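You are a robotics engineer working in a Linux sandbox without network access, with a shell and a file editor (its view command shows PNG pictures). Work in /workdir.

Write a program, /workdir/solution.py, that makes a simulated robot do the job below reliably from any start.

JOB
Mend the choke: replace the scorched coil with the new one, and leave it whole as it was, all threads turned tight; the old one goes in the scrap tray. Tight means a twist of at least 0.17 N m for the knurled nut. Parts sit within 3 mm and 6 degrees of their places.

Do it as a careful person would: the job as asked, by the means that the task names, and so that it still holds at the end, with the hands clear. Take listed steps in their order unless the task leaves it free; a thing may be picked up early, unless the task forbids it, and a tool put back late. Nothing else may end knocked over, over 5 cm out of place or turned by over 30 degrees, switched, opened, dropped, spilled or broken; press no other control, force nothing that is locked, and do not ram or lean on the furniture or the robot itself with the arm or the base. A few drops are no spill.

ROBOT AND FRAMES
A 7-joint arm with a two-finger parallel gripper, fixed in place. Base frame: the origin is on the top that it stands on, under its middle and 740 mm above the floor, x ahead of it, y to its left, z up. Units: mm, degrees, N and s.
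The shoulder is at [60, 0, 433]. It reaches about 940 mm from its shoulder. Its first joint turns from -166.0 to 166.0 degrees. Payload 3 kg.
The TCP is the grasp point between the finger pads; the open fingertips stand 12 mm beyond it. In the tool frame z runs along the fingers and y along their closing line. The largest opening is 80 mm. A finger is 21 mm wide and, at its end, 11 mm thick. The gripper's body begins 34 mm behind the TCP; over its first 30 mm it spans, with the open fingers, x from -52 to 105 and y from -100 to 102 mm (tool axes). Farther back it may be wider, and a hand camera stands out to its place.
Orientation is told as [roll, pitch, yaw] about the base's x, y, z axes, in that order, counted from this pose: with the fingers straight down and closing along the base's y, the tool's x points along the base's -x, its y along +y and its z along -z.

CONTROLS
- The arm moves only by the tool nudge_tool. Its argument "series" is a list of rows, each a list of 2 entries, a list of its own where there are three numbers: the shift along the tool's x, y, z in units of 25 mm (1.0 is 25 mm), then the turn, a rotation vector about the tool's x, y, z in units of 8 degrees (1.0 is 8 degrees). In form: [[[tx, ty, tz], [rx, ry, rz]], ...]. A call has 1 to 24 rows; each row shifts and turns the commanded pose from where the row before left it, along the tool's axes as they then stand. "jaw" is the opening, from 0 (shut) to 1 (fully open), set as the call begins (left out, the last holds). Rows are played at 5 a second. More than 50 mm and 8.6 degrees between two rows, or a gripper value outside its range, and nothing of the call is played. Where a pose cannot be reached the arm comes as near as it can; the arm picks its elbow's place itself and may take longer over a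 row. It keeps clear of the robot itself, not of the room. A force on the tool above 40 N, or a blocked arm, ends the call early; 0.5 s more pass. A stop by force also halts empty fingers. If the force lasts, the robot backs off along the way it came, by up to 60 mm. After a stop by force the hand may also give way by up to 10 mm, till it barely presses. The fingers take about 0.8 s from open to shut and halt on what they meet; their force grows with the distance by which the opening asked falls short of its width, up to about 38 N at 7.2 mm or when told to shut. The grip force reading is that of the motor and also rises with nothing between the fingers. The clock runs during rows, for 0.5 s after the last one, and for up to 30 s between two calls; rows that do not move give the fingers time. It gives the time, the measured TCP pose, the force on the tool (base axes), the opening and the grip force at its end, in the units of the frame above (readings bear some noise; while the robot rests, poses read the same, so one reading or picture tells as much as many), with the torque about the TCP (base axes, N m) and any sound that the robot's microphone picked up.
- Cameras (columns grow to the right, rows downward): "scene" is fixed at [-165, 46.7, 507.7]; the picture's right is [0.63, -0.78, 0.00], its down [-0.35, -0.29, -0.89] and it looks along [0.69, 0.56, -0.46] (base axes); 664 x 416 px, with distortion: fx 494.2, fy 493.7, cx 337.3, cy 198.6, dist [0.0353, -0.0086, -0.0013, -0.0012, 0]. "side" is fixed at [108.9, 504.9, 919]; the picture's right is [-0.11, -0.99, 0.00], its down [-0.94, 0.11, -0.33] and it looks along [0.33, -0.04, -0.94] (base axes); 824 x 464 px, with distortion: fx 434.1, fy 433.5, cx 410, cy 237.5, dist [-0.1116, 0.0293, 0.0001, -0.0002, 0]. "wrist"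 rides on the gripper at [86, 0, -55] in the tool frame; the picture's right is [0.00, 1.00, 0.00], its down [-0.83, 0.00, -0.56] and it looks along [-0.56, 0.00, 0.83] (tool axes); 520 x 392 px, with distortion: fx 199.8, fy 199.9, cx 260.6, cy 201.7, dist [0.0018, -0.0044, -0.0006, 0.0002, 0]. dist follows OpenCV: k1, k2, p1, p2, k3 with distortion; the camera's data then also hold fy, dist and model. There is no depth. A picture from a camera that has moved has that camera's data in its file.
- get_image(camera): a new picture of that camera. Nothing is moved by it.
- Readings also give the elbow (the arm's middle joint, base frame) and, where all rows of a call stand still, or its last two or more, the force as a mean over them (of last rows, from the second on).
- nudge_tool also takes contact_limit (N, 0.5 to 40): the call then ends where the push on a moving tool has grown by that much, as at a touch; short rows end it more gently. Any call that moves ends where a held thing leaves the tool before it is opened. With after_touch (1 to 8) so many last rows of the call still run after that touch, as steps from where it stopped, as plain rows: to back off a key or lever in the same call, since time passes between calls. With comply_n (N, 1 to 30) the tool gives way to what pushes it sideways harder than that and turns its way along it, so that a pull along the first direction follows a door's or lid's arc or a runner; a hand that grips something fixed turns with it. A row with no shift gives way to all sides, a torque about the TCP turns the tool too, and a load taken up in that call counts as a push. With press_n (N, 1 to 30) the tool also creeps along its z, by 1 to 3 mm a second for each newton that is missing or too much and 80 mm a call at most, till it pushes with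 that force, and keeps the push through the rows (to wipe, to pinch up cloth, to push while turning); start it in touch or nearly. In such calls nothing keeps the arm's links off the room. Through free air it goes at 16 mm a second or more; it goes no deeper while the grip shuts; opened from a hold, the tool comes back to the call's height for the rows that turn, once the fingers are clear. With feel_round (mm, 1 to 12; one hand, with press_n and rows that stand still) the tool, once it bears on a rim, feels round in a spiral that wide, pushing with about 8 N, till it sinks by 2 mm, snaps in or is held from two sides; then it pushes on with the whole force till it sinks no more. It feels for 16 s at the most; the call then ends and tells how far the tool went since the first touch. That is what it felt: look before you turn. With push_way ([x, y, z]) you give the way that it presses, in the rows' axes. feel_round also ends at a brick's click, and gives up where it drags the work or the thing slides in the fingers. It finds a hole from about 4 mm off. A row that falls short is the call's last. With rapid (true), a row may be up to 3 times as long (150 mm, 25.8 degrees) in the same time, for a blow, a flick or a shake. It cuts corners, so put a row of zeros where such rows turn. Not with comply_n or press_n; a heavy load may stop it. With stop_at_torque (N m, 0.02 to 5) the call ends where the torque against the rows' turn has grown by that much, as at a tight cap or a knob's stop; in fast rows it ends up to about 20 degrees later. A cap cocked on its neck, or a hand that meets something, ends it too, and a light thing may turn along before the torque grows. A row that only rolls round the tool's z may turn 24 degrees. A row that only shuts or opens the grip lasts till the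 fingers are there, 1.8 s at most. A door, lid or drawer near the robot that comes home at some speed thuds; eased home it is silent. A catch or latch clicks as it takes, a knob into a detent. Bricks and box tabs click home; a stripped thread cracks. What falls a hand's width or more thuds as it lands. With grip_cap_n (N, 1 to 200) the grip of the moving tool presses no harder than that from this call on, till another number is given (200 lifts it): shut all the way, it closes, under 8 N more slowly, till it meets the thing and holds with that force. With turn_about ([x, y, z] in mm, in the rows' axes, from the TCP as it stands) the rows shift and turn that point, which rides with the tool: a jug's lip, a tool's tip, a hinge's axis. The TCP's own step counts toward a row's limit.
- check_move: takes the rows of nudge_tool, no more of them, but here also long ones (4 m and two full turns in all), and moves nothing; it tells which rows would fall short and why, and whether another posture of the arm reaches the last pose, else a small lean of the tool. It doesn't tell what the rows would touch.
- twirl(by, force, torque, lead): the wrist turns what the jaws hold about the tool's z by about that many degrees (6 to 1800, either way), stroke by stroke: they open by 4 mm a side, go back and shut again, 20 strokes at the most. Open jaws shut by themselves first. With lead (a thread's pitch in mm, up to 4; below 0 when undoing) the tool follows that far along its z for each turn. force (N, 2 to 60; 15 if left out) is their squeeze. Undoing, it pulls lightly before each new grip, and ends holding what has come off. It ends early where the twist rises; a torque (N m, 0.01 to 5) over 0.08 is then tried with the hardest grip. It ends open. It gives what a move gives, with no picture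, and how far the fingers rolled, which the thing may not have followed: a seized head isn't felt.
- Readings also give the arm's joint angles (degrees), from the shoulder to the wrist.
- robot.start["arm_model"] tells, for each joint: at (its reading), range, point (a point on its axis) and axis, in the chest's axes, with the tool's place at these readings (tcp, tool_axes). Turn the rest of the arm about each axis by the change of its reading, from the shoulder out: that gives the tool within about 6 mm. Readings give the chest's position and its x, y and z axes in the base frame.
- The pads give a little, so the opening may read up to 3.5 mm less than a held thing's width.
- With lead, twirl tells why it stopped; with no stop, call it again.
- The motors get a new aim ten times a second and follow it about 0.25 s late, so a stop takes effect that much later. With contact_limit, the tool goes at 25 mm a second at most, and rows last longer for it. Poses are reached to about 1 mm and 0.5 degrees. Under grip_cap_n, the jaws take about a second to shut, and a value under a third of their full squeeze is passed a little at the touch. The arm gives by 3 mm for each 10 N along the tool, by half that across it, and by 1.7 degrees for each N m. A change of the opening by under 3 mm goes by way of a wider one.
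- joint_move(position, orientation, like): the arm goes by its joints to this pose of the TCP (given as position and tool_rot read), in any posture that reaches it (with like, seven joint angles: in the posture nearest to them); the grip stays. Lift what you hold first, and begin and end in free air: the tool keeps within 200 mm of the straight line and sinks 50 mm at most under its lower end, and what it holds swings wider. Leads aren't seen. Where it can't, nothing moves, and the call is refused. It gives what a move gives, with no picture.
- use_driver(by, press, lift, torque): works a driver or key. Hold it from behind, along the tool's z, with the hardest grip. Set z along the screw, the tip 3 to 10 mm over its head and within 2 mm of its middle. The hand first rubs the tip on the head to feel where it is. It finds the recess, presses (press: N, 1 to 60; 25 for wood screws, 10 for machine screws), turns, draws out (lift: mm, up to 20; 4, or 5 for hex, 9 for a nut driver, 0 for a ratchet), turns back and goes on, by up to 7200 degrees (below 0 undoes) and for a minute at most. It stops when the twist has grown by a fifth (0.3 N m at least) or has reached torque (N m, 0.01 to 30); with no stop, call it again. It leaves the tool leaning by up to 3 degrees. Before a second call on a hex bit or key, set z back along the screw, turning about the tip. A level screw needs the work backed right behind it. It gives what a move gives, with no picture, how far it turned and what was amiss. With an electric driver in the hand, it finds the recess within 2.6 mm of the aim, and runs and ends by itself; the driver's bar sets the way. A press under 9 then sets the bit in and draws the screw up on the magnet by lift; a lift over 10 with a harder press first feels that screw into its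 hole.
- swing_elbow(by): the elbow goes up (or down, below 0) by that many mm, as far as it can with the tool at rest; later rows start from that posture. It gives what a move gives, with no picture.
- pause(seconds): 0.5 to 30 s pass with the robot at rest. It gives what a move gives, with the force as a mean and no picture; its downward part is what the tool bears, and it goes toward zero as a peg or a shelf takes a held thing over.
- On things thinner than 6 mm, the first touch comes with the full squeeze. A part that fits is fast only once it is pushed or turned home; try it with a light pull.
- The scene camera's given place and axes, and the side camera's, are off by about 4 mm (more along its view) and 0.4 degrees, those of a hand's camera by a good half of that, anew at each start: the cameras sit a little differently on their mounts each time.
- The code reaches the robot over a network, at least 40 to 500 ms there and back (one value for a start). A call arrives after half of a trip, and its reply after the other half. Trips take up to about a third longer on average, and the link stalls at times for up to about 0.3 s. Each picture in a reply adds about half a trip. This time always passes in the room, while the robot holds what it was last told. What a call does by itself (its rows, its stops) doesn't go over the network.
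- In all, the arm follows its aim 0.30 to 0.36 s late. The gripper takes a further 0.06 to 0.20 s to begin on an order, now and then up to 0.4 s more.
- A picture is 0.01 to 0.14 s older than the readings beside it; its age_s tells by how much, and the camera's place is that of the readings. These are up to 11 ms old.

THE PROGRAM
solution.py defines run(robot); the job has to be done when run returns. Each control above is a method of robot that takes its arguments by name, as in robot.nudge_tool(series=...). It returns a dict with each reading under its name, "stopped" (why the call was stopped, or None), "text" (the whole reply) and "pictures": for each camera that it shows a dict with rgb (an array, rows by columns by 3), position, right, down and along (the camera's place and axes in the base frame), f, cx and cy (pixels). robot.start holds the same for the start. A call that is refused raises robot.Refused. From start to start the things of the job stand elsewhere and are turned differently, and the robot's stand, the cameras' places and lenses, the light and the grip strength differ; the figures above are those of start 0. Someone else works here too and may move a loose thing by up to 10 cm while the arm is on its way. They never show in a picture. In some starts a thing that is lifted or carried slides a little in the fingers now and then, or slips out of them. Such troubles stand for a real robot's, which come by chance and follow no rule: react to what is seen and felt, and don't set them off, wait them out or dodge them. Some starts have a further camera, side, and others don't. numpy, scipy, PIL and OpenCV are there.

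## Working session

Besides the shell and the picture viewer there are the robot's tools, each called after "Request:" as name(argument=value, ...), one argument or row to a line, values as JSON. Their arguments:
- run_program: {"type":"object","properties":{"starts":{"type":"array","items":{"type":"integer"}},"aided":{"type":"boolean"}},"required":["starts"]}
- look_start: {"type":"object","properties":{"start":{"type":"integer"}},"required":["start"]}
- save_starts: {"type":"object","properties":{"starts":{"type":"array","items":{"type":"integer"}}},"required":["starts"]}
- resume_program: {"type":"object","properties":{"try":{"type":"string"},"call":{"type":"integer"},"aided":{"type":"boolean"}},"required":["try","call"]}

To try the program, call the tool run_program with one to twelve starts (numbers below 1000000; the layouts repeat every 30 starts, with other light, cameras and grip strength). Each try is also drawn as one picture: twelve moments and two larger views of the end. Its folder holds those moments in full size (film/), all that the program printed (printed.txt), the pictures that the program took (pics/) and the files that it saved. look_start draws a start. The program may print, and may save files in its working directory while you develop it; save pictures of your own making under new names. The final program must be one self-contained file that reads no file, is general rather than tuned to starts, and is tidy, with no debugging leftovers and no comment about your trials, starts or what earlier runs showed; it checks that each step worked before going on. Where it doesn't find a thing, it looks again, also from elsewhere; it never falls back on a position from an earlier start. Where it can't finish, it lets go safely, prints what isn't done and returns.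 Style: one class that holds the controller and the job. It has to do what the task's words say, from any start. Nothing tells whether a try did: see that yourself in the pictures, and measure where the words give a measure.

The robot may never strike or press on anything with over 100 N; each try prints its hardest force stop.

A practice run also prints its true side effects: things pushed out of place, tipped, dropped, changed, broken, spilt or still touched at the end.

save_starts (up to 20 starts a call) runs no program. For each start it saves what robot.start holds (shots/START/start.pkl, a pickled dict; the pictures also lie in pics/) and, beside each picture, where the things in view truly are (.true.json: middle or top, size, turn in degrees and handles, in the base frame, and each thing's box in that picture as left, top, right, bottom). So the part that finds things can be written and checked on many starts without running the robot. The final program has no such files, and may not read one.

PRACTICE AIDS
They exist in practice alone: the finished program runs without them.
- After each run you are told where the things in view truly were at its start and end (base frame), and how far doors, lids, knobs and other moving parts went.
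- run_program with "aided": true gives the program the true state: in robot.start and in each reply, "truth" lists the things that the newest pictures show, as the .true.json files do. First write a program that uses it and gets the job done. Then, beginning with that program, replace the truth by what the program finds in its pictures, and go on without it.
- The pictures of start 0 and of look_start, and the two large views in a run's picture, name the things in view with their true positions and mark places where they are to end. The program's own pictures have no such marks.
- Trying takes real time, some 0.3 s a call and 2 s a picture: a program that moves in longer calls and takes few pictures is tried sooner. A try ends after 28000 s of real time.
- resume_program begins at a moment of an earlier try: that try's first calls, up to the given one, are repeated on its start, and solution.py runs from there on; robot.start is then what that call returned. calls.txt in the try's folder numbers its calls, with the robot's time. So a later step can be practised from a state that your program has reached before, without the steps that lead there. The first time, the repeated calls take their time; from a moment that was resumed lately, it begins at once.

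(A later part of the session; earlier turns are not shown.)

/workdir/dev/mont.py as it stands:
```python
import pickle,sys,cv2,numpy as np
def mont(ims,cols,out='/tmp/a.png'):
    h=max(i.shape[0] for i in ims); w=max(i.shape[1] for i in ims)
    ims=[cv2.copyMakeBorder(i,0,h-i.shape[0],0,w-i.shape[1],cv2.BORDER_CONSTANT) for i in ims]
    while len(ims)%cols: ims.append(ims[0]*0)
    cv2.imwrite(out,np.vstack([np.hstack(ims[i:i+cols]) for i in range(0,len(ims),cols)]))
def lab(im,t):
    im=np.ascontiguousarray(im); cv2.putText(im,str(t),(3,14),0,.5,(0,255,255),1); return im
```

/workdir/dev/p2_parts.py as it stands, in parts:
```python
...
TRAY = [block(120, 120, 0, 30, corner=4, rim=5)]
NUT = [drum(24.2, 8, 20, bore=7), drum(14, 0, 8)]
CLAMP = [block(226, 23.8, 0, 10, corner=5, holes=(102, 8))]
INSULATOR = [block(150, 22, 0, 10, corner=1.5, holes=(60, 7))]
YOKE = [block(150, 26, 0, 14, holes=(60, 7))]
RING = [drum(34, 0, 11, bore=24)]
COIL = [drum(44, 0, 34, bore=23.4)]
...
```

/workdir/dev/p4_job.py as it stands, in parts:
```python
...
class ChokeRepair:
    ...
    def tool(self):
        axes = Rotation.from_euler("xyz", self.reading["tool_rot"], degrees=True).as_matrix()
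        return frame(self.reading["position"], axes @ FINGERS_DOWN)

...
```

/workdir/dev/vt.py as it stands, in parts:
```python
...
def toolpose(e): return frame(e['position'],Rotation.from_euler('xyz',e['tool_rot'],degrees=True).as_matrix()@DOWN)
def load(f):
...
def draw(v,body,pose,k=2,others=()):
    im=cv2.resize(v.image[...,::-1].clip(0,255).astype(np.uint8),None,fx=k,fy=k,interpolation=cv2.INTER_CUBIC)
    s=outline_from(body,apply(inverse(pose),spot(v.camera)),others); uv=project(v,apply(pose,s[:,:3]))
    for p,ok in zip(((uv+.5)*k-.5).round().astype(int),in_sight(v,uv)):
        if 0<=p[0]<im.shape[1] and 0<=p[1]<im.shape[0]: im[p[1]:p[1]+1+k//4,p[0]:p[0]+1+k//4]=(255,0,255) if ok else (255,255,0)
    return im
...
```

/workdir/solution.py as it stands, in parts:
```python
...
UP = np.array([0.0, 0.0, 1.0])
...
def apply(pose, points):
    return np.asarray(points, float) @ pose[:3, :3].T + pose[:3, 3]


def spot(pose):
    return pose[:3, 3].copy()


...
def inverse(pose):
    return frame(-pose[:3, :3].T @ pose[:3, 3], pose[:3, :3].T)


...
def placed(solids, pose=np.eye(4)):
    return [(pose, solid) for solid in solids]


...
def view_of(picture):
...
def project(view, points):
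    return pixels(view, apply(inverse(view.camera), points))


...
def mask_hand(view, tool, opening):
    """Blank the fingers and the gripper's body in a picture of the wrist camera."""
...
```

View /workdir/runs/012_start13/film.png

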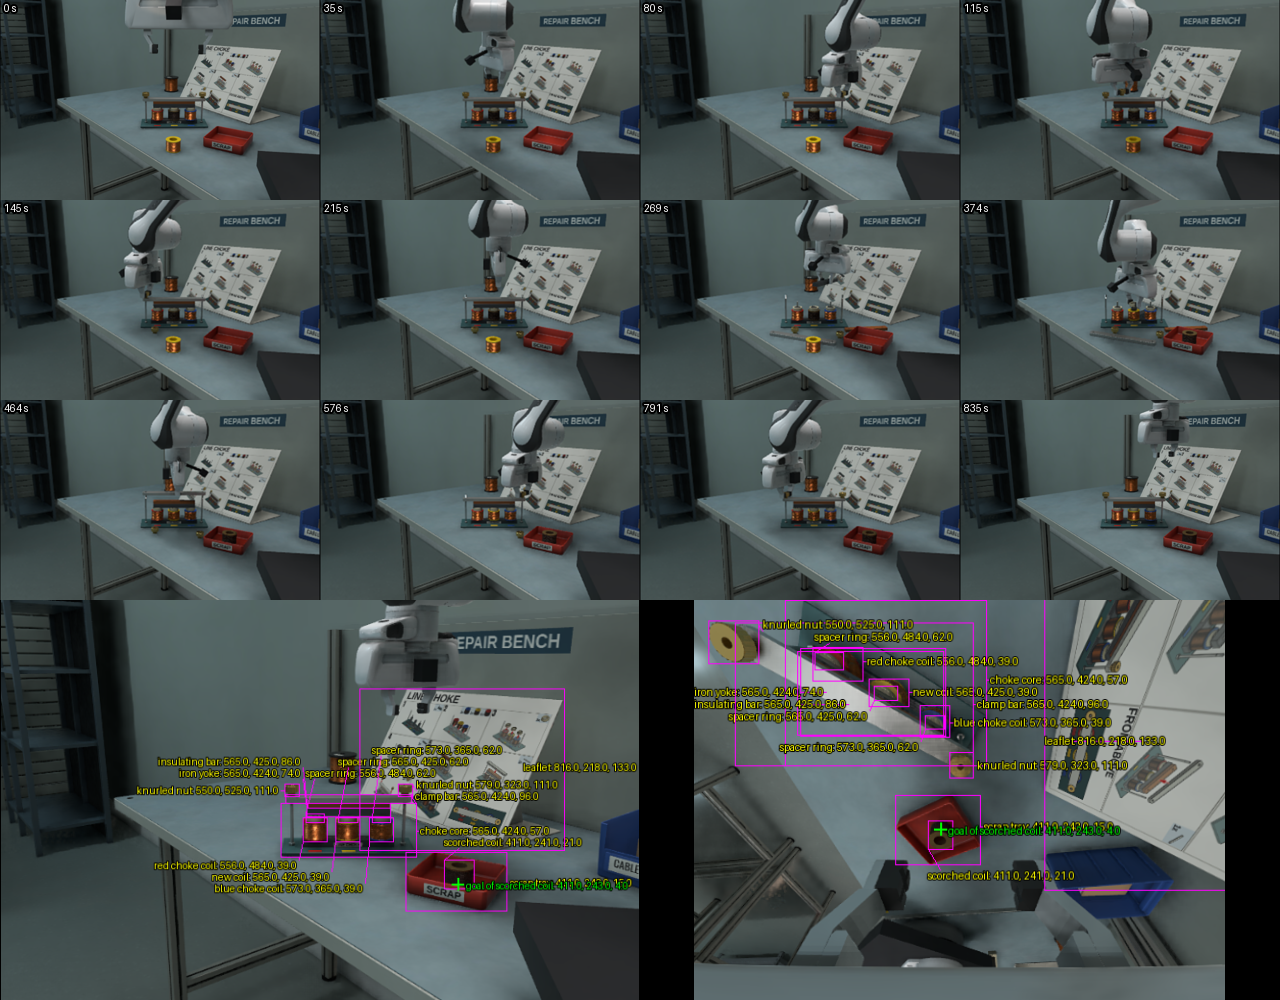

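```bash
cd /workdir && cut -c1-230 runs/012_start7/log.txt | sed -n 176,330p | sed 's/stopped in row/r/; s/the force on the tool changed by as much as contact_limit/touch/' | cut -c1-200
```

```text
  #122 look
  > see_choke [view]
    = <[668.6 -39.2   0. ] 40.1> ERR [ 0.6 -0.2 -0.5] yaw 0.1 tilt 0 [(0.64, 1187), (0.64, 1187), (0.42, 1132), (0.48, 997)]
  #123 276s n4 [668.7 -38.7  89.1] 75 e [0.1 0.5 0.1] [-0.1 -0.1 -0.2] F [ 0.  -0.6  0. ] T0.02 op 47.6 j3 -6  
  #124 278s n6 [669.1 -37.4  68.2] 75 e [ 0.5  1.8 -1.3] [-0.1  0.   0.2] F [ 0.1  0.9 -0.1] T-0.03 op 47.6 j3 -6 contact_limit=5 
  #125 280s n2 [669.1 -37.3  68.1] 75 e [ 0.5  1.9 -1.4] [-0.1  0.   0.2] F [0.1 0.3 0.2] T0.01 op 32.4 j3 -6 jaw=0.00 
  #126 281s n3 [670.2 -38.2  82.9] 75 e [ 1.6  1.  -1.6] [-0.1  0.   0.2] F [ 0.1 -0.4  0.6] T0.02 op 32.4 j3 -7 contact_limit=20 
 > set_aside
  #127 282s n2 [670.6 -37.8 140.1] 75 e [ 2.   1.4 -1.4] [-0.1  0.   0.2] F [-0.7 -0.4 -1.3] T0.00 op 32.4 j3 -8  
  #128 285s n8 [ 728.4 -107.6  139.4] 135 e [-0.2  1.  -2.1] [ 0.3 -0.  -0.4] F [-0.7 -0.4 -0.2] T0.01 op 32.4 j3 3  
  #129 286s n3 [ 729.1 -109.3   55.1] 135 e [ 0.5 -0.7 -2. ] [0.3 0.  0.1] F [-0.1 -0.1 -0.7] T0.03 op 32.4 j3 3  
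  #130 289s n15 [ 728.7 -108.1   12.2] 135 e [0.1 0.5 8.1] [0.3 0.  0.1] F [0.3 0.9 0.3] T-0.03 op 32.4 j3 3 contact_limit=3.00 STOP r 13: the force on the tool changed by as much as was asked; the co
  #131 290s n2 [ 728.6 -108.    12.2] 135 e [-0.1  0.1  0. ] [0. 0. 0.] F [-0.   0.1 -0. ] T0.00 op 47.3 j3 3 jaw=0.60 
> scrap scorched coil
 > lift_off scorched coil
  #132 292s n4 [ 729.  -107.4  159.2] 135 e [ 0.3  0.7 -0.8] [-0.3 -0.1 -0. ] F [ 0.2 -0.2  0.9] T-0.04 op 47.3 j3 5  
  #133 293s n3 [ 729.2 -107.2  160.1] 185 e [0.3 0.3 0.7] [-0.2 -0.1 -0.1] F [-0.2  0.1 -0.9] T0.03 op 47.3 j3 14  
  #134 295s n3 [668.  -38.6 160.9] 185 e [-0.6  0.6  0.9] [-0.   0.1 -0.3] F [-0.5  0.5  1.1] T-0.01 op 57.4 j3 15 jaw=0.72 
  #135 look
  > see_choke [view]
    = <[668.7 -38.9   0. ] 40.1> ERR [ 0.7  0.1 -0.5] yaw 0.1 tilt 0 [(0.61, 1140), (0.61, 1140), (0.3, 1155), (0.33, 1056)]
  #136 298s n5 [668.3 -38.   78.6] 185 e [-0.4  0.9  0.6] [-0.   0.1 -0.3] F [ 0.1 -0.3  0.1] T0.02 op 57.4 j3 11  
  #137 300s n6 [668.6 -38.8  59.4] 185 e [-0.1  0.1  1.4] [-0.   0.2 -0.2] F [0.3 0.  0.4] T0.01 op 57.4 j3 10 contact_limit=5 
  #138 302s n2 [668.6 -38.7  59.5] 185 e [-0.1  0.2  1.5] [0.1 0.1 0.2] F [ 0.1 -0.1  0.1] T-0.01 op 43.0 j3 11 jaw=0.00 
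  #139 304s n10 [668.6 -40.4 107.6] 185 e [-0.1 -1.5  0.6] [0.1 0.1 0.2] F [-0.6  0.6 -1.6] T0.02 op 43.0 j3 13 contact_limit=20 
 #140 305s n2 [668.9 -39.  163.5] 185 e [ 0.2 -0.1 -0.5] [0.1 0.1 0.2] F [-0.2 -0.3 -2.5] T0.02 op 43.0 j3 16  
 #141 309s n14 [ 216.  -146.6  165.2] 151 e [-1.1  1.1  1.2] [ 0.  -0.2  0.3] F [ 0.2 -0.4 -1.6] T0.00 op 42.0 j3 3  
 #142 look
 > see scrap tray [view] [ 204.  -135.4    0. ] 130
   = True <[ 204.1 -134.     0. ] 15.7> ERR [ 0.1 -3.  -0. ] yaw -0.3 tilt 0 [(0.44, 370), '96/35/30', (0.24, 356), '97/35/30', (0.28, 354), '91/34/29', (0.28, 372), '102/36/30', (0.23, 376), '95/35/3
 #143 311s n3 [ 217.6 -149.    85.5] 151 e [ 0.5 -1.6 -1. ] [-0.   0.3 -0.1] F [ 0.7  0.5 -2.1] T0.02 op 42.0 j3 0  
 #144 316s n15 [ 218.1 -148.2   43.1] 151 e [ 1.  -0.8  9.6] [1.3 1.5 0.1] F [-0.2 -0.8 -2.1] T-0.01 op 42.0 j3 21 contact_limit=3.00 STOP r 13: the force on the tool changed by as much as was asked; 
 #145 317s n2 [ 218.1 -148.2   43.1] 151 e [0. 0. 0.] [0. 0. 0.] F [-0.   0.1 -0.5] T0.00 op 57.9 j3 21 jaw=0.72 
> put_on new coil
 > pick_up new coil
  #146 319s n6 [ 218.  -148.2  144.7] 152 e [-0.1  0.  -0.3] [-0.2 -0.1  0.2] F [-0.2  0.2  0.5] T0.00 op 57.9 j3 58  
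  #147 321s n6 [379.8  52.9 146.1] 150 e [0.8 1.2 1.1] [0.1 0.2 0. ] F [ 0.2  1.  -0.2] T-0.01 op 57.9 j3 32 jaw=0.72 
  #148 322s n1 [379.9  51.1 121.3] 150 e [ 0.9 -0.6  0.3] [ 0.1  0.  -0. ] F [-0.4  0.8 -0.7] T0.00 op 57.9 j3 18 jaw=0.72 
  #149 look
  > see new coil [view] [379.   51.7   0. ] 130
    = True <[379.2  50.9   0. ] 0.0> ERR [ 0.2 -0.1  0. ] yaw 1.0 tilt 0 [(0.78, 143), '166/147/58', (0.26, 143), '108/84/29', (0.2, 143), '116/136/89', (0.22, 146), '61/26/21', (0.11, 145), '120/141/
  #150 324s n4 [379.3  51.1  56.5] 150 e [0.1 0.2 0.5] [ 0.1  0.  -0. ] F [-0.1  0.3 -0.3] T-0.01 op 57.9 j3 6  
  #151 326s n6 [379.7  50.   35.4] 150 e [ 0.5 -0.9 -0.6] [ 0.1  0.  -0. ] F [ 0.  -0.7  0.5] T0.00 op 57.9 j3 8 contact_limit=5 
  #152 328s n2 [379.7  50.   35.4] 150 e [ 0.5 -0.9 -0.6] [ 0.1  0.  -0. ] F [0.  0.2 0.3] T-0.03 op 43.3 j3 8 jaw=0.00 
  #153 329s n2 [379.3  50.2  55.6] 150 e [ 0.1 -0.7 -0.4] [ 0.1  0.  -0. ] F [ 0.4 -0.3 -1.9] T0.00 op 43.3 j3 5  
 > insert
  #154 331s n4 [376.8  50.5 162.8] 150 e [-2.5 -0.3 -1.2] [ 0.1  0.  -0. ] F [-0.6  0.2 -2.6] T0.01 op 43.3 j3 41  
  #155 334s n9 [667.9 -41.8 164. ] 185 e [-1.6 -2.5  0. ] [ 0.2 -0.1 -0.1] F [-0.5  0.  -1.4] T-0.01 op 43.3 j3 37  
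  #156 look
  > see_held view
    = True [-2.2  0.  36.4] [0.1 0.7 0. ] ERR [-1.4  0.1 -1.4] yaw -29.0 tilt 0 [(0.68, 116)]
  > see_choke [view]
    = <[668.7 -39.    0. ] 40.1> ERR [ 0.7 -0.  -0.5] yaw 0.1 tilt 0 [(0.56, 968), (0.56, 968), (0.29, 1113), (0.26, 1040)]
  #157 335s n1 [670.8 -39.9 163.8] 185 e [-0.  -1.1 -0.2] [ 0.3 -0.1 -0.2] F [-0.5  0.5 -2.7] T0.02 op 43.3 j3 37  
  #158 337s n4 [671.  -39.4 107. ] 185 e [ 0.2 -0.6 -0.4] [-0.2 -0.2 -0. ] F [ 0.   0.3 -2.3] T0.02 op 43.3 j3 32  
  #159 339s n7 [671.6 -39.6 101.9] 185 e [ 0.8 -0.8  1.5] [-0.2 -0.2 -0.1] F [ 0.3 -0.5 -2.3] T0.02 op 43.3 j3 32 contact_limit=2 
  #160 340s n12 [671.6 -39.6 102. ] 185 e [ 0.8 -0.8 47.6] [-0.3 -0.2 -0. ] F [ 1.   0.4 -2.2] T0.02 op 43.3 j3 32 contact_limit=3.00 STOP r 2: the force on the tool changed by as much as was asked; t
  #161 345s n2 [670.  -39.   57.6] 185 e [ -1.6   0.6 -44.4] [ 0.2 -0.3  0. ] F [-1.5  0.5 -0.1] T0.02 op 43.3 j3 28 press_n=8 feel_round=4 STOP r 2: it sank and bears again, or is held from two sides
 #162 346s n2 [670.1 -39.1  57.6] 185 e [ 0.1 -0.1  0. ] [0. 0. 0.] F [ 0.1  0.1 -0.3] T0.01 op 58.1 j3 28 jaw=0.72 
 #163 347s n3 [668.6 -39.1 160. ] 185 e [-1.4 -0.1  0. ] [-0.2 -0.1 -0. ] F [ 0.3  0.4 -0.1] T0.06 op 58.1 j3 36  
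 #164 look
 > see_seated new coil view
   = (array([ 0.2, -0.4, -0.7]), array([0., 0., 0.])) [(0.8, 132), '101/89/28']
> put_on spacer ring
 > pick_up spacer ring
  #165 349s n3 [669.8 -39.1 160. ] 135 e [ 0.9 -0.   0. ] [ 0.2  0.2 -0.1] F [0.2 0.3 0.6] T0.00 op 58.1 j3 28  
  #166 350s n3 [ 730.9 -108.8  142.6] 135 e [ 0.8  0.6 -2.4] [ 0.1  0.3 -0.1] F [-0.3 -0.1  0.2] T-0.02 op 47.7 j3 26 jaw=0.60 
  #167 352s n2 [ 731.9 -109.6   97.8] 135 e [ 1.8 -0.2 -0.7] [ 0.1  0.2 -0.1] F [-0.1  0.1  0.3] T0.00 op 47.7 j3 24 jaw=0.60 
  #168 look
  > see spacer ring [view] [ 730.1 -109.4    0. ] 130
    = True <[ 729.9 -109.4    0. ] 0.0> ERR [-0.1 -0.4 -0.5] yaw 80.0 tilt 0 [(0.72, 108), '114/116/97', (0.35, 107), '33/37/34', (0.36, 107), '54/62/58', (0.72, 107), '114/116/98']
  #169 353s n4 [ 730.4 -108.6   34. ] 135 e [0.5 0.8 1. ] [ 0.1  0.2 -0.1] F [-0.2 -0.2  0.5] T0.01 op 47.7 j3 21  
  #170 355s n6 [ 730.2 -109.1   13.9] 135 e [0.3 0.3 0.4] [ 0.   0.1 -0.1] F [ 0.4 -0.1  0. ] T-0.02 op 47.7 j3 20 contact_limit=5 
  #171 357s n2 [ 730.2 -109.    14. ] 135 e [0.3 0.4 0.5] [ 0.1 -0.3 -0.1] F [-0.3  0.1 -0.1] T0.00 op 32.3 j3 20 jaw=0.00 
  #172 358s n2 [ 729.3 -109.4   33.5] 135 e [-0.6 -0.   0. ] [ 0.2 -0.2 -0.1] F [-0.9 -0.1  0. ] T0.03 op 32.3 j3 21  
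 > insert
  #173 359s n4 [ 730.5 -109.4  141.1] 135 e [ 0.7 -0.  -0.4] [ 0.1 -0.3 -0.1] F [ 0.  -0.3  0.4] T-0.01 op 32.3 j3 26  
  #174 362s n8 [668.9 -39.1 142.7] 75 e [-0.3  0.   1.2] [ 0.1 -0.1  0.5] F [-0.4 -0.2 -0.1] T0.02 op 32.3 j3 15  
  #175 look
  > see_held view
    = True [-3.2 -0.  15.7] [ 0.3 -1.9  0.1] ERR [ 0.7  2.8 -1.5] yaw 34.7 tilt 0 [(0.56, 76)]
  > see_choke [view]
    = <[668.7 -39.4   0. ] 40.0> ERR [ 0.7 -0.4 -0.5] yaw -0.0 tilt 0 [(0.6, 1044), (0.6, 1045), (0.33, 968), (0.34, 896)]
  #176 363s n1 [667.5 -42.6 142.8] 75 e [-0.3 -0.2  1.1] [ 0.2 -0.1  0.1] F [ 0.7 -0.2  0.6] T-0.01 op 32.3 j3 15  
  #177 365s n4 [668.2 -41.7  87.1] 75 e [0.4 0.7 0.4] [ 0.1 -0.1  0.1] F [ 0.4 -0.1  0.4] T-0.02 op 32.3 j3 13  
  #178 367s n8 [667.7 -42.7  80.9] 75 e [-0.1 -0.3  1.2] [ 0.1 -0.1  0.1] F [-0.2 -0.6  0.1] T-0.03 op 32.3 j3 13 contact_limit=2 STOP r 8: the force on the tool changed by as much as was asked; the c
  #179 372s n2 [668.3 -39.9  70.1] 75 e [  0.6   2.8 -10.8] [-0.2  0.1 -0. ] F [-1.1  0.8  6.2] T0.00 op 32.3 j3 12 press_n=8 feel_round=4 STOP r 2: it sank and bears again, or is held from two sides;
 #180 374s n2 [668.3 -39.9  70. ] 75 e [ 0.   0.  -0.1] [0. 0. 0.] F [-0.1  0.1  0.3] T0.02 op 47.7 j3 12 jaw=0.60 
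 #181 375s n2 [666.9 -41.  160.4] 75 e [-1.4 -1.1  0.4] [-0.  -0.1 -0.1] F [-0.7  0.1  0. ] T-0.01 op 47.7 j3 16  
 #182 look
 > see_seated spacer ring view
   = (array([ 0.2,  0.3, -1.1]), array([0., 0., 0.])) [(0.87, 84), '104/104/87']
> put_on iron yoke
 > pick_up iron yoke
  #183 376s n2 [668.1 -40.4 160.5] 120 e [0.9 0.4 0.2] [0.2 0.1 0.4] F [ 0.2  0.2 -0.4] T-0.02 op 47.7 j3 25  
  #184 377s n4 [ 801.3 -107.1  142.6] 120 e [ 1.4  1.1 -2.4] [0.3 0.2 0.3] F [-0.1 -0.6 -0.1] T-0.03 op 39.6 j3 22 jaw=0.50 
  #185 378s n2 [ 800.4 -106.8   98.1] 120 e [ 0.5  1.4 -0.9] [-0.2 -0.  -0.2] F [ 0.1 -0.2 -0.7] T0.03 op 39.6 j3 20 jaw=0.50 
  #186 look
  > see iron yoke [view] [ 799.9 -108.2    0. ] 130
    = True <[ 799.5 -107.9    0. ] 120.1> ERR [0.5 0.1 0. ] yaw 0.1 tilt 0 [(0.58, 159), '52/57/60', (0.26, 190), '96/105/97', (0.41, 159), '54/60/62', (0.58, 159), '52/57/60']
  #187 380s n4 [ 800.7 -108.1   37.7] 120 e [ 1.2 -0.2  1.7] [-0.2 -0.  -0.2] F [0.2 0.  0. ] T0.01 op 39.6 j3 19  
  #188 382s n6 [ 799.9 -108.2   14.6] 120 e [ 0.4 -0.3  0.6] [-0.3 -0.1 -0.1] F [ 0.3 -0.6 -0.3] T-0.02 op 39.6 j3 19 contact_limit=5 
  #189 384s n2 [ 799.9 -108.3   14.5] 120 e [ 0.4 -0.4  0.5] [ 0.2  0.  -0.1] F [-0.2  0.1  0.1] T0.02 op 0.2 j3 19 jaw=0.00 
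  !! InterruptedError the fingers did not close on the iron yoke
> back_off
 #190 386s n2 [ 799.9 -108.3   14.5] 120 e [ 0.4 -0.4  0.5] [ 0.2  0.  -0.1] F [-0.1 -0.2 -0.1] T-0.01 op 40.1 j3 19 jaw=0.50 
 #191 387s n4 [ 799.8 -108.5  163.5] 120 e [ 0.3 -0.6 -0.5] [ 0.2  0.  -0.1] F [0.1 0.2 1. ] T-0.02 op 40.1 j3 22  
> put_on iron yoke
 > pick_up iron yoke
  #192 389s n3 [ 800.1 -107.8   99.4] 120 e [0.6 0.1 0.4] [ 0.2  0.  -0.2] F [ 0.  -0.3 -0.6] T-0.03 op 40.1 j3 20 jaw=0.50 
  #193 look
  > see iron yoke [view] [ 799.5 -107.9    0. ] 130
    = True <[868.1 -49.    0. ] 122.2> ERR [0.1 0.  0. ] yaw 0.2 tilt 0 [(0.77, 193), '58/67/69', (0.57, 203), '57/67/68', (0.64, 172), '58/67/69', (0.3, 192), '86/93/86', (0.05, 159), '56/69/71']
  #194 391s n2 [ 798.5 -107.8  144.7] 120 e [-1.1  0.1 -0.3] [ 0.2  0.  -0.1] F [0.2 0.1 1.3] T-0.03 op 40.1 j3 21  
  #195 392s n3 [868.2 -49.5 145.9] 122 e [ 0.1 -0.5  0.9] [-0.2  0.1  0.2] F [ 0.6 -0.7 -0.1] T-0.01 op 40.1 j3 21 jaw=0.50 
  #196 393s n2 [867.8 -49.1  98.5] 122 e [-0.3 -0.1 -0.5] [-0.  -0.   0.1] F [-0.7  1.4  0.4] T-0.02 op 40.1 j3 20 jaw=0.50 
  #197 look
  > see iron yoke [view] [868.1 -49.    0. ] 130
    = True <[868.4 -48.6   0. ] 122.1> ERR [0.4 0.4 0. ] yaw 0.1 tilt 0 [(0.63, 159), '45/50/52', (0.23, 159), '46/51/53', (0.45, 150), '43/48/50', (0.43, 133), '21/38/38', (0.41, 160), '49/55/57', (0
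  #198 396s n4 [867.9 -48.2  35.2] 121 e [-0.5  0.4 -0.8] [-0.   0.   0.3] F [-0.7  0.1  0. ] T0.00 op 40.1 j3 18  
  #199 397s n6 [868.3 -48.5  20.4] 120 e [-0.1  0.1  6.4] [-0.2  0.9 -0.2] F [ 0.6 -0.3  1.5] T0.02 op 40.1 j3 17 contact_limit=5 STOP r 6: the force on the tool changed by as much as was asked; the c
  !! InterruptedError the fingers came down on something at the iron yoke
> back_off
 #200 399s n2 [869.1 -48.1  22.2] 120 e [0.8 0.4 1.8] [ 0.2 -0.6 -0. ] F [1.4 0.8 2. ] T-0.01 op 53.4 j3 17 jaw=0.68 
 #201 400s n4 [867.5 -48.8 164.2] 120 e [-0.8 -0.3  0.2] [ 0.1 -0.4  0.3] F [-0.4  1.   0.3] T-0.01 op 54.0 j3 20  
> put_on iron yoke
 > pick_up iron yoke
  #202 402s n3 [868.2 -49.5  99.4] 122 e [-0.2 -0.9  0.4] [ 0.1  0.1 -0.2] F [ 0.1 -0.1  0.8] T-0.04 op 40.0 j3 19 jaw=0.50 
  #203 look
  > see iron yoke [view] [868.4 -48.6   0. ] 130
    = True <[868.2 -48.7   0. ] 121.9> ERR [0.2 0.3 0. ] yaw -0.1 tilt 0 [(0.65, 159), '44/49/50', (0.22, 159), '47/52/54', (0.4, 138), '21/38/38', (0.44, 150), '41/46/47', (0.43, 160), '48/55/56', (0
  #204 404s n4 [867.5 -48.1  35.6] 121 e [-0.7  0.6 -0.4] [-0.2 -0.1 -0.1] F [-0.2  1.2 -0.2] T-0.01 op 40.0 j3 17  
  #205 406s n6 [867.4 -48.9  19.9] 120 e [-0.8 -0.2  5.9] [-0.   1.2  0.2] F [ 0.3 -0.2 -0.3] T0.02 op 40.0 j3 17 contact_limit=5 STOP r 6: the force on the tool changed by as much as was asked; the c
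  !! InterruptedError the fingers came down on something at the iron yoke
> back_off
 #206 407s n2 [868.5 -48.   22.1] 120 e [1.1 0.9 2.2] [ 0.  -0.4 -0. ] F [0.7 1.  2.9] T-0.02 op 53.8 j3 17 jaw=0.68 
 #207 409s n4 [865.6 -48.3 164. ] 120 e [-1.8  0.6  0. ] [ 0.1 -0.7 -0.2] F [-0.4  0.1  0.7] T0.01 op 54.0 j3 20  
> put_on iron yoke
 > pick_up iron yoke
  #208 410s n3 [868.8 -48.9  98.9] 122 e [ 0.6 -0.2 -0.1] [-0.   0.1  0.2] F [-1.1  0.1 -0.4] T-0.06 op 39.8 j3 18 jaw=0.50 
  #209 look
  > see iron yoke [view] [868.2 -48.7   0. ] 130
    = True <[868.2 -48.7   0. ] 121.9> ERR [0.2 0.3 0. ] yaw -0.1 tilt 0 [(0.68, 159), '44/49/51', (0.47, 150), '41/46/47', (0.24, 159), '43/48/49', (0.45, 160), '48/54/55', (0.42, 133), '20/38/38', (
  #210 412s n4 [868.4 -48.7  35.3] 121 e [ 0.2 -0.  -0.7] [0.2 0.1 0.2] F [ 0.2 -0.4  0.4] T-0.02 op 39.8 j3 17  
  #211 414s n6 [868.1 -48.6  20.1] 120 e [-0.1  0.1  6.1] [0.2 0.9 0. ] F [ 0.5 -0.7  0.2] T-0.03 op 39.8 j3 16 contact_limit=5 STOP r 6: the force on the tool changed by as much as was asked; the com
  !! InterruptedError the fingers came down on something at the iron yoke
> back_off
 #212 416s n2 [869.2 -48.   22. ] 120 e [1.1 0.6 1.9] [ 0.2 -0.5 -0. ] F [0.7 0.9 2.1] T-0.04 op 54.0 j3 16 jaw=0.67 
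 #213 417s n4 [868.4 -49.3 163.4] 120 e [ 0.3 -0.7 -0.6] [-0.2 -0.5 -0.1] F [0.2 0.2 0.3] T0.05 op 54.0 j3 19  
> put_on iron yoke
 > pick_up iron yoke
  #214 418s n3 [868.3 -49.4  99.2] 122 e [ 0.1 -0.7  0.2] [ 0.1 -0.   0.2] F [ 0.5 -0.2  0.2] T-0.01 op 39.7 j3 18 jaw=0.50 
  #215 look
  > see iron yoke [view] [868.2 -48.7   0. ] 130
    = True <[868.  -48.9   0. ] 122.1> ERR [ 0.   0.1 -0. ] yaw 0.1 tilt 0 [(0.7, 159), '46/52/54', (0.23, 159), '47/53/54', (0.5, 159), '44/48/50', (0.49, 160), '51/57/59', (0.45, 150), '43/48/50', (
```

```bash
cd /workdir && cat > dev/v.sh <<'E'
#!/bin/sh
# compact log view: v.sh run from to [width]
sed -n "$2,$3p" runs/$1/log.txt | sed 's/stopped in row/r/; s/the force on the tool changed by as much as was asked.*/touch/; s/contact_limit/cl/; s/\[ */[/g; s/  */ /g; s/ j3 [-0-9]*//' | cut -c1-${4:-170}
E
chmod +x dev/v.sh; n=$(grep -n "put_on new coil" runs/012_start13/log.txt | head -1 | cut -d: -f1); dev/v.sh 012_start13 $n 2000 | grep -E "^ ?(>|=|!!)|STOP|cl=" | grep -v "> see" | head -120; grep -A70 "> creep" runs/012_start13/log.txt | grep -oE "creep.*|T-?[0-9]\.[0-9]+" | tr '\n' ' ' | cut -c1-2500; tail -1 runs/012_start13/log.txt
```

```text
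> put_on new coil
 > pick_up new coil
 = True <[346.2 406.9 0. ] 0.0> ERR [0.2 -0.1 0. ] yaw 86.0 tilt 0 [(0.74, 143), '138/109/16', (0.22, 144), '64/69/37', (0.21, 142), '115/76/26', (0.28, 105), '93/100/96'
 #149 329s n6 [346. 406.7 36. ] -30 e [-0.2 -0.2 0. ] [-0.1 -0.1 0. ] F [0. 0. -0.1] T-0.03 op 57.7 cl=5 
 > insert
 = True [-1.3 0.3 36.7] [0. -0.5 0. ] ERR [1. -1. -0.9] yaw 55.8 tilt 0 [(0.62, 113)]
 = <[565.2 424.3 0. ] 97.9> ERR [0.2 0.3 -0.5] yaw -0.1 tilt 0 [(0.59, 959), (0.58, 959), (0.21, 1143), (0.36, 816)]
 #157 342s n7 [564.1 424.6 101.2] -47 e [0. -0.5 0.5] [0.1 0.1 -0.1] F [1.3 -0.1 -0.6] T-0.02 op 43.0 cl=2 
 #158 343s n12 [564.6 424.4 100.3] -47 e [0.5 -0.7 45.6] [0.1 0.1 -0.1] F [1.4 0.6 -2.3] T0.03 op 43.0 cl=3.00 STOP r 2: touch
 #159 353s n2 [565.7 425. 57.7] -47 e [1.1 0.6 -42.6] [0.1 0.1 0. ] F [2.1 -0.1 2.6] T-0.02 op 43.0 press_n=8 feel_round=4 STOP r 2: it sank and bears again, or is held f
 = (array([0.7, -0.2, 0.4]), array([0., 0., 0.])) [(0.8, 133), '119/95/16']
> put_on spacer ring
 > pick_up spacer ring
 = True <[469.6 391.4 0. ] 0.0> ERR [0.6 0.4 -0.5] yaw 35.0 tilt 0 [(0.72, 107), '115/104/82', (0.72, 107), '115/104/82']
 #168 364s n6 [469.2 390.9 13.2] 0 e [-0.4 -0.5 -0.3] [0. 0. 0.2] F [0.2 0.5 -0.4] T-0.01 op 48.1 cl=5 
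 > insert
 = True [-0.4 -0.4 13.1] [0. 0.9 -0.2] ERR [-0.4 -1. 0.1] yaw 34.7 tilt 0 [(0.42, 72)]
 = <[565.2 424.3 0. ] 97.8> ERR [0.2 0.3 -0.5] yaw -0.2 tilt 0 [(0.59, 1023), (0.59, 1023), (0.34, 933), (0.32, 953)]
 #176 377s n8 [565.2 424.6 77.1] -47 e [-0. -0.2 -0. ] [-0.1 0.1 0.1] F [-0.6 0.5 0.9] T0.01 op 32.4 cl=2 
 #177 378s n5 [565.4 424.9 69.1] -47 e [0.2 0.1 4. ] [0. 0. 0.1] F [0.1 0.1 0.9] T-0.03 op 32.4 cl=3.00 STOP r 5: touch
 = (array([0.2, -0.5, -1.4]), array([0., 0., 0.])) [(0.83, 84), '128/117/93']
> put_on iron yoke
 > pick_up iron yoke
 = True <[699.8 390. 0. ] 149.1> ERR [-0.2 -0. 0. ] yaw -0.9 tilt 0 [(0.51, 159), '41/42/40', (0.51, 159), '41/42/40']
 #185 390s n6 [700. 390. 14.] -31 e [0.2 0. 0. ] [-0. -0.2 -0. ] F [0.1 -0.5 0. ] T-0.03 op 39.5 cl=5 
 > insert
 = True [-0.3 0.2 14.4] [-0.3 -0. 0.1] ERR [-0.4 -0.2 0. ] yaw -0.2 tilt 0 [(0.62, 114)]
 = <[565.3 424.5 0. ] 97.9> ERR [0.3 0.5 -0.5] yaw -0.1 tilt 0 [(0.63, 681), (0.63, 681), (0.48, 618), (0.12, 895)]
 #193 405s n7 [565.7 424.3 99.3] 98 e [0.2 0. -0.1] [-0.1 0.1 -0.1] F [-0.2 0.2 -3.5] T0.00 op 25.8 cl=2 
 #194 407s n7 [565.3 424.4 81.1] 98 e [-0.2 0.1 3.7] [0.1 0.1 -0. ] F [0.8 0.6 -2.3] T0.02 op 25.8 cl=3.00 STOP r 7: touch
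 = (array([-0.1, 0.1, -0.9]), array([-0. , 0.3, -0.3])) [(0.68, 150), '57/59/58']
> put_on insulating bar
 > pick_up insulating bar
 = True <[530.4 239.9 0. ] 105.1> ERR [0.4 0.9 0. ] yaw 0.1 tilt 0 [(0.73, 154), '94/55/33', (0.55, 154), '94/55/33', (0.54, 152), '91/52/31', (0.37, 182), '155/150/137',
 #202 417s n5 [530.5 238.8 13.8] 105 e [0.1 -1.1 0.3] [-0. -0.2 0. ] F [0.1 0. 0.5] T0.00 op 36.2 cl=5 
 > insert
 = True [-0.2 0.2 14.2] [0.2 -0.4 -0.1] ERR [-0.3 0.6 -0.1] yaw -0.1 tilt 0 [(0.73, 118)]
 = <[565.2 424.4 0. ] 97.5> ERR [0.2 0.4 -0.5] yaw -0.5 tilt 0 [(0.6, 499), (0.12, 662), (0.12, 682), (0.12, 726)]
 #210 429s n8 [565.4 424.7 100.9] 98 e [-0.1 0.5 1.7] [-0.1 -0. 0.1] F [0.1 0.2 0. ] T-0.02 op 20.9 cl=2 STOP r 8: touch
 #212 433s n7 [565.2 425.1 99.2] 98 e [-0.3 0.9 -0. ] [-0.1 -0.1 0. ] F [0.1 0.5 -1.3] T0.00 op 20.9 cl=2 
 #213 434s n5 [565.3 424.6 95.1] 98 e [-0.2 0.4 3.9] [-0.1 -0.1 0. ] F [-0.6 -0.9 -0.2] T0.02 op 20.9 cl=3.00 STOP r 5: touch
 = (array([0.2, -0.4, -0.6]), array([-0. , 0.3, -0.2])) [(0.56, 154), '89/54/35']
> put_on clamp bar
 > pick_up clamp bar
 = True <[420.3 450.8 0. ] 74.8> ERR [0.3 0.8 0. ] yaw -0.2 tilt 0 [(0.9, 194), '160/161/151', (0.67, 199), '174/177/168', (0.72, 187), '151/150/139', (0.61, 203), '184/1
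 #221 444s n5 [417.1 440. 13.4] 75 e [-0.1 0.8 -0.1] [-0. 0.3 0.2] F [1.6 0.6 -0.3] T0.00 op 38.3 cl=5 
 > insert
 = True [-11.2 0.1 13.8] [0. -0.2 -0.3] ERR [0.5 0.8 -0.4] yaw 0.0 tilt 0 [(0.77, 102)]
 = <[565.9 425. 0. ] 97.5> ERR [0.9 1. -0.5] yaw -0.5 tilt 0 [(0.64, 465), (0.28, 518), (0.3, 448), (0.24, 433)]
 #229 456s n8 [567.3 413.9 125. ] 98 e [-0.2 0. 1.2] [0.1 0.1 0.2] F [-0.8 0.5 -2.1] T0.06 op 23.4 cl=2 STOP r 8: touch
 #231 460s n8 [567.5 413.9 125.7] 98 e [-0. 0. 1.9] [0.1 0.1 0.1] F [-0.4 0. -1.4] T0.04 op 23.4 cl=2 STOP r 8: touch
 #233 464s n7 [567.9 413.9 126.9] 98 e [0.4 0. 3.1] [-0.1 0.1 -0.1] F [-0.4 0. -1. ] T0.04 op 23.4 cl=2 STOP r 7: touch
 #235 466s n8 [567.1 414.5 127. ] 97 e [-0.4 0.6 3.2] [-0.1 0.1 -0. ] F [-0.3 0.1 -1.4] T0.01 op 23.4 cl=2 STOP r 7: touch
 !! InterruptedError the clamp bar does not go over its posts
> back_off
> put_on clamp bar
 > insert
 = True [-11.2 0.1 14. ] [-0. -0.3 -0.2] ERR [0.2 0.5 0.1] yaw -0.3 tilt 0 [(0.77, 102)]
 = <[566.4 424.5 0. ] 97.5> ERR [1.4 0.5 -0.5] yaw -0.5 tilt 0 [(0.61, 425), (0.61, 425), (0.44, 352), (0.28, 380)]
 #242 475s n8 [568. 413.7 125.9] 98 e [-0. 0.3 1.9] [0.2 -0.1 0.2] F [-0.7 0.4 -2.1] T0.03 op 23.4 cl=2 STOP r 8: touch
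 #244 479s n7 [567.8 412.9 126.1] 98 e [-0.2 -0.5 2.1] [-0.5 0.3 0.1] F [-0.5 0.5 -1.6] T0.03 op 23.4 cl=2 STOP r 7: touch
 #246 482s n7 [568.4 413.2 125.9] 98 e [0.4 -0.2 1.9] [0.3 -0.1 -0. ] F [-0.7 0.6 -0.7] T-0.01 op 23.4 cl=2 STOP r 7: touch
 #248 486s n7 [567.3 413.3 126.4] 98 e [-0.7 -0.1 2.4] [0. 0. 0.1] F [-0.6 -0.7 -0.5] T0.03 op 23.4 cl=2 STOP r 7: touch
 !! InterruptedError the clamp bar does not go over its posts
> back_off
> put_on clamp bar
 > insert
 = True [-11.2 0.1 13.8] [-0. -0.3 -0.2] ERR [-0.2 0.1 -0.3] yaw -0.5 tilt 0 [(0.73, 102)]
 = <[565.8 424.7 0. ] 97.6> ERR [0.8 0.7 -0.5] yaw -0.4 tilt 0 [(0.64, 438), (0.25, 420), (0.33, 484), (0.26, 458)]
 #255 495s n8 [567.2 414. 125.4] 98 e [-0.2 0.4 1.6] [0.2 0. 0. ] F [-0.2 -0.6 -0.1] T0.07 op 23.4 cl=2 STOP r 8: touch
 #257 498s n7 [567.2 413.3 123.4] 98 e [-0.2 -0.3 -0.4] [-0.1 -0. 0. ] F [-0.9 -0.8 -1.7] T0.03 op 23.4 cl=2 
 #258 500s n8 [567.1 413.5 112.2] 98 e [-0.3 -0.1 11.4] [-0.1 -0. 0. ] F [0.9 0. -1.8] T-0.01 op 23.4 cl=3.00 STOP r 5: touch
 #260 504s n8 [567.7 413.5 124.7] 98 e [0.3 -0.1 0.9] [0.2 0. 0.1] F [-0.6 -0.1 -0.3] T0.08 op 23.4 cl=2 
 #261 506s n8 [567.5 413. 111.2] 98 e [0.1 -0.6 10.4] [0. 0. 0.] F [-0.2 0.6 -0.2] T0.02 op 23.4 cl=3.00 STOP r 5: touch
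 #263 510s n8 [567.8 413. 123.8] 98 e [0.4 -0.6 -0. ] [0.4 0.1 0. ] F [-0.1 -0.2 -1.1] T0.00 op 23.4 cl=2 
 #264 512s n8 [567.5 413. 106. ] 98 e [0.1 -0.6 5.2] [0.4 0.1 -0. ] F [-0.4 0.5 -0.2] T0.02 op 23.4 cl=3.00 STOP r 8: touch
 = (array([-0.2, 0.1, -0.8]), array([0. , -0.3, 0.2])) [(0.8, 189), '138/140/131']
> put_on knurled nut
 > pick_up knurled nut
 = True <[470.5 480.1 0. ] 0.0> ERR [-0.5 0.1 0. ] yaw 74.0 tilt 0 [(0.65, 73), '68/58/29', (0.14, 77), '114/123/117', (0.64, 73), '68/58/29']
 #273 524s n7 [470.3 479.3 15.6] 0 e [-0.2 -0.8 0.1] [0. -0.1 -0. ] F [0.6 -1. -0.3] T-0.04 op 38.3 cl=5 
 > insert
 = True [-1.9 0.3 16.5] [-0. 0.4 0. ] ERR [-0.7 -1.4 -1.1] yaw 74.4 tilt 0 [(0.67, 55)]
 = <[565.8 424.6 0. ] 97.9> ERR [0.8 0.6 -0.5] yaw -0.1 tilt 0 [(0.54, 700), (0.2, 660), (0.17, 696), (0.13, 676)]
 #282 541s n8 [580.7 325. 128.7] 234 e [-0.1 -0.3 2.2] [-0.2 -0.1 0. ] F [-0.5 0.3 -0.1] T-0.02 op 23.8 cl=2 STOP r 8: touch
 #283 544s n2 [579.8 323.7 122.9] 234 e [-0.9 -1.3 -5.8] [0.4 -0.1 0. ] F [-2.1 -1.6 5.7] T-0.01 op 23.8 press_n=8 feel_round=4 STOP r 2: it sank and bears again, or is h
 > turn_nut knurled nut 5.70
> put_on knurled nut
 > pick_up knurled nut
 = True <[449.3 329.7 0. ] 0.0> ERR [0.3 0.7 0. ] yaw 45.0 tilt 0 [(0.67, 73), '96/80/46', (0.19, 53), '36/35/33', (0.67, 73), '96/78/46']
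 #304 606s n7 [449.6 329. 14.9] 45 e [0.3 -0.7 -0.6] [0. 0. 0.] F [0.6 0.2 0.5] T-0.02 op 38.8 cl=5 
 > insert
 = True [-2. 0.3 15.5] [0. 0.1 -0. ] ERR [-0.7 -1.6 -0.7] yaw 89.7 tilt 0 [(0.68, 57)]
 = <[565. 424.1 0. ] 97.8> ERR [-0. 0.1 -0.5] yaw -0.2 tilt 0 [(0.57, 638), (0.57, 638), (0.3, 759), (0.27, 730)]
 #313 622s n7 [551.7 527. 127.7] 249 e [0.2 -0.1 2.2] [0. 0. 0.2] F [0. 1.4 -0.4] T0.02 op 24.2 cl=2 STOP r 7: touch
 #314 628s n2 [550.3 525.3 121.4] 249 e [-1.4 -1.7 -6.3] [0.2 -0.1 -0.1] F [-0.2 -0.7 6.3] T-0.03 op 24.2 press_n=8 feel_round=4 STOP r 2: it sank and bears again, or is 
 > turn_nut knurled nut 5.70
> tighten knurled nut 0.12
 > reach_for_nut knurled nut 1
 = <[565.1 424. 0. ] 98.2> ERR [0.1 0. -0.5] yaw 0.2 tilt 0 [(0.57, 654), (0.57, 654), (0.38, 622), (0.34, 677)]
 #334 691s n7 [550.7 525.3 117.6] 249 e [0.2 0.3 0.8] [-0.3 0.1 -0.1] F [-0.2 -0.5 0.4] T0.03 op 38.3 cl=5 
 > creep knurled nut 0.12
> tighten knurled nut 0.28
 > reach_for_nut knurled nut 1
 = <[565.5 424.9 0. ] 98.0> ERR [0.5 0.9 -0.5] yaw -0.0 tilt 0 [(0.57, 734), (0.16, 662), (0.12, 722), (0.1, 1102)]
 #367 730s n7 [579.2 324.5 117.8] 234 e [-0.4 0.6 1. ] [-0.2 0. -0. ] F [0.6 0.5 -0.1] T0.02 op 38.5 cl=5 
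 > creep knurled nut 0.28
> tighten knurled nut 0.28
 > reach_for_nut knurled nut 1
 = <[564.9 423.3 0. ] 98.1> ERR [-0.1 -0.7 -0.5] yaw 0.1 tilt 0 [(0.59, 655), (0.59, 655), (0.55, 646), (0.35, 592)]
 #418 787s n7 [550.4 524.3 116.4] 249 e [-0.1 0.1 0. ] [-0.2 -0.2 -0. ] F [0. 0.6 0.4] T0.02 op 38.8 cl=5 
 > creep knurled nut 0.28
> tighten knurled nut 0.24
 > reach_for_nut knurled nut 1
 = <[565.4 424.6 0. ] 97.9> ERR [0.4 0.6 -0.5] yaw -0.1 tilt 0 [(0.56, 735), (0.16, 661), (0.14, 722), (0.13, 933)]
 #446 820s n7 [579.9 323.6 116.3] 234 e [0.5 0.1 -0. ] [-0.1 -0. -0.1] F [-0.5 0.4 0. ] T0.01 op 37.8 cl=5 
 > creep knurled nut 0.24
> let_go
 > back_off
creep knurled nut 0.12 T0.05 T-0.02 T0.00 T-0.01 T0.04 T-0.01 T-0.01 T0.01 T0.00 T-0.01 T0.02 T0.03 T0.02 T0.04 T-0.04 T0.05 T0.05 T0.06 T0.03 T0.11 T0.13 T0.01 T0.08 T0.20 T0.11 T0.00 T0.00 T-0.02 T-0.04 T-0.01 T0.02 T0.00 creep knurled nut 0.28 T0.04 T0.08 T0.09 T0.06 T0.05 T0.08 T0.09 T0.09 T0.09 T0.07 T0.14 T0.10 T0.07 T0.14 T0.09 T0.17 T0.13 T0.14 T0.14 T0.14 T0.08 T0.19 T0.19 T0.18 T0.23 T0.19 T0.24 T0.23 T0.21 T0.29 T0.08 T0.32 T0.09 T0.31 T0.20 T0.29 T0.03 T0.35 T0.15 T0.33 T0.08 T0.44 T0.28 T-0.02 T-0.01 T-0.01 T0.05 T0.04 T0.02 T-0.20 creep knurled nut 0.28 T0.31 T0.21 T0.44 T0.09 T0.36 T0.19 T0.34 T0.17 T0.31 T0.05 T0.23 T0.24 T0.19 T0.10 T0.03 T0.36 T0.10 T0.38 T0.10 T0.32 T0.29 T-0.02 T-0.02 T0.03 T0.02 T0.01 T-0.01 creep knurled nut 0.24 T0.14 T0.25 T0.09 T0.34 T0.05 T0.36 T0.29 T-0.02 T-0.01 T0.02 T0.01 
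cpu 37.204945422
```

```bash
cd /workdir && cat dev/vt.py; python3 - <<'E'
import pickle
L=pickle.load(open('runs/012_start13/log.pkl','rb'))
for i,l in enumerate(L):
    if l['held']: print(i,l['n'],l['held'],end='; ')
E
ls runs/012_start13/pics | head -5; ls runs/012_start13
```

```text
import sys,time,pickle; sys.path.insert(0,'/workdir/dev')
from mont import mont,lab
exec(open('/workdir/dev/p1_geom.py').read())
np.set_printoptions(suppress=True,precision=2,linewidth=200)
DOWN=np.diag([-1.,1,-1])
def toolpose(e): return frame(e['position'],Rotation.from_euler('xyz',e['tool_rot'],degrees=True).as_matrix()@DOWN)
def load(f):
    L=pickle.load(open(f'/workdir/runs/{f}/log.pkl','rb')); V=[]; mount=None
    for e in L:
        if 'wrist' not in e['pictures']: continue
        v=view_of(e['pictures']['wrist']); v.tool=toolpose(e); v.given=v.camera
        if mount is None: mount=inverse(v.tool)@v.camera
        v.camera=v.tool@mount; mask_hand(v,v.tool,e['opening']); v.tag=e['tag']; v.e=e
        v.T={t['name']:t for t in e['truth'] if 'centre' in t}; V.append(v)
    return L,V
def tpose(t): return upright([*t['centre'][:2],t['foot_top_z'][0]],t['yaw'])
def draw(v,body,pose,k=2,others=()):
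    im=cv2.resize(v.image[...,::-1].clip(0,255).astype(np.uint8),None,fx=k,fy=k,interpolation=cv2.INTER_CUBIC)
    s=outline_from(body,apply(inverse(pose),spot(v.camera)),others); uv=project(v,apply(pose,s[:,:3]))
    for p,ok in zip(((uv+.5)*k-.5).round().astype(int),in_sight(v,uv)):
        if 0<=p[0]<im.shape[1] and 0<=p[1]<im.shape[0]: im[p[1]:p[1]+1+k//4,p[0]:p[0]+1+k//4]=(255,0,255) if ok else (255,255,0)
    return im
exec(open('/workdir/dev/p2_parts.py').read())
def choke(stage=6):
    P=lambda S,x,z:placed(S,upright((x,0,z)))
    B=placed(CORE)
    for x in LEGS:
        if x or stage>0: B+=P(COIL,x,22)
        if x or stage>1: B+=P(RING,x,56)
    for st,S,z in ((2,YOKE,67),(3,INSULATOR,81),(4,CLAMP,91)):
        if stage>st: B+=P(S,0,z)
    if stage>5: B+=P(NUT,-102,101)+P(NUT,102,101)
    return B
SS=(4,5,6,7,8,9,14,16,19,23,27)
exec(open('/workdir/dev/p3_map.py').read())
15 140 scorched coil; 17 154 new coil; 20 173 spacer ring; 23 190 iron yoke; 26 207 insulating bar; 29 226 clamp bar; 30 239 clamp bar; 31 252 clamp bar; 34 279 knurled nut; 36 310 knurled nut; 000_scene.json
000_scene.png
000_side.json
000_side.png
000_wrist.json
calls.txt
film
film.png
log.pkl
log.txt
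map.npz
pics
printed.txt
solution.py
```

```bash
cd /workdir && ls runs/012_start13/pics | sed -n 6,16p; cat dev/mont.py; cat > dev/rl.py <<'E'
# load the pictures of a traced run:  V=rload('012_start13')
exec(open('/workdir/dev/vt.py').read())
import json,glob
from PIL import Image
SOL={'knurled nut':NUT,'clamp bar':CLAMP,'insulating bar':INSULATOR,'iron yoke':YOKE,'spacer ring':RING,'new coil':COIL,'scorched coil':COIL,'scrap tray':TRAY}
def rload(f,only=None):
    L=pickle.load(open(f'/workdir/runs/{f}/log.pkl','rb')); F=sorted(glob.glob(f'/workdir/runs/{f}/pics/*_wrist.png'))[1:]; V={}
    for e,p in zip(L,F):
        if only and not only(e): continue
        pic=json.load(open(p[:-3]+'json')); pic['rgb']=np.array(Image.open(p).convert('RGB'))
        v=view_of(pic); v.tool=toolpose(e); v.camera=v.tool@e['mount']; mask_hand(v,v.tool,e['opening']); v.e=e; v.file=p
        v.T=[t for t in e['truth'] if 'centre' in t]; V[e['n']]=v
    return V
def crop(v,body,pose,half=45,k=5,others=(),at=None):
    im=draw(v,body,pose,k,others); c=project(v,apply(pose,[at if at is not None else [0,0,8]]))[0]
    im=cv2.copyMakeBorder(im,*[half*k*2]*4,cv2.BORDER_CONSTANT); x,y=(c*k).astype(int)+half*k
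    return (im[max(y,0):y+2*half*k,max(x,0):x+2*half*k]*1.5).clip(0,255).astype(np.uint8)
E
cat > /tmp/t.py <<'E'
exec(open('/workdir/dev/rl.py').read())
ims=[]
for f in ('012_start13','012_start7'):
  V=rload(f,lambda e:e['held'] in('new coil','spacer ring','knurled nut'))
  for n,v in V.items():
    e=v.e; B=placed(SOL[e['held']]); P=v.tool@e['in_hand']
    t=min([t for t in v.T if t['name']==e['held']],key=lambda t:np.linalg.norm(t['centre']-spot(P)))
    print(f,n,e['held'],spot(e['in_hand']),apply(inverse(v.tool),np.array(t['centre'])-UP*t['size'][2]/2),t['size'])
    ims.append(crop(v,B,P,50 if 'coil' in e['held'] else 40,4 if 'coil' in e['held'] else 5,at=[0,0,20 if 'coil' in e['held'] else 8]))
cv2.imwrite('/tmp/a.png',np.vstack([np.hstack(ims[:3]),np.hstack(ims[3:6])]))
E
python3 /tmp/t.py
```

```text
000_wrist.png
003_wrist.json
003_wrist.png
006_wrist.json
006_wrist.png
008_wrist.json
008_wrist.png
010_wrist.json
010_wrist.png
013_wrist.json
013_wrist.png
import pickle,sys,cv2,numpy as np
def mont(ims,cols,out='/tmp/a.png'):
    h=max(i.shape[0] for i in ims); w=max(i.shape[1] for i in ims)
    ims=[cv2.copyMakeBorder(i,0,h-i.shape[0],0,w-i.shape[1],cv2.BORDER_CONSTANT) for i in ims]
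    while len(ims)%cols: ims.append(ims[0]*0)
    cv2.imwrite(out,np.vstack([np.hstack(ims[i:i+cols]) for i in range(0,len(ims),cols)]))
def lab(im,t):
    im=np.ascontiguousarray(im); cv2.putText(im,str(t),(3,14),0,.5,(0,255,255),1); return im
012_start13 154 new coil [ 0.07  0.35 35.9 ] [ 0.17  0.21 35.8 ] [44.0, 44.0, 34.0]
012_start13 173 spacer ring [ 0.31  0.01 13.1 ] [ 0.02  0.59 13.2 ] [34.0, 34.0, 11.0]
012_start13 279 knurled nut [-0.2   0.62 15.7 ] [-0.33 -0.04 15.4 ] [25.0, 25.0, 20.0]
012_start13 310 knurled nut [-0.34  0.62 14.7 ] [-0.27  0.41 14.8 ] [25.0, 25.0, 20.0]
012_start7 156 new coil [-0.78 -0.5  35.4 ] [-0.98  0.24 35.  ] [44.0, 44.0, 34.0]
012_start7 175 spacer ring [ 0.03  0.58 14.  ] [-0.1  -0.05 14.2 ] [34.0, 34.0, 11.0]
```

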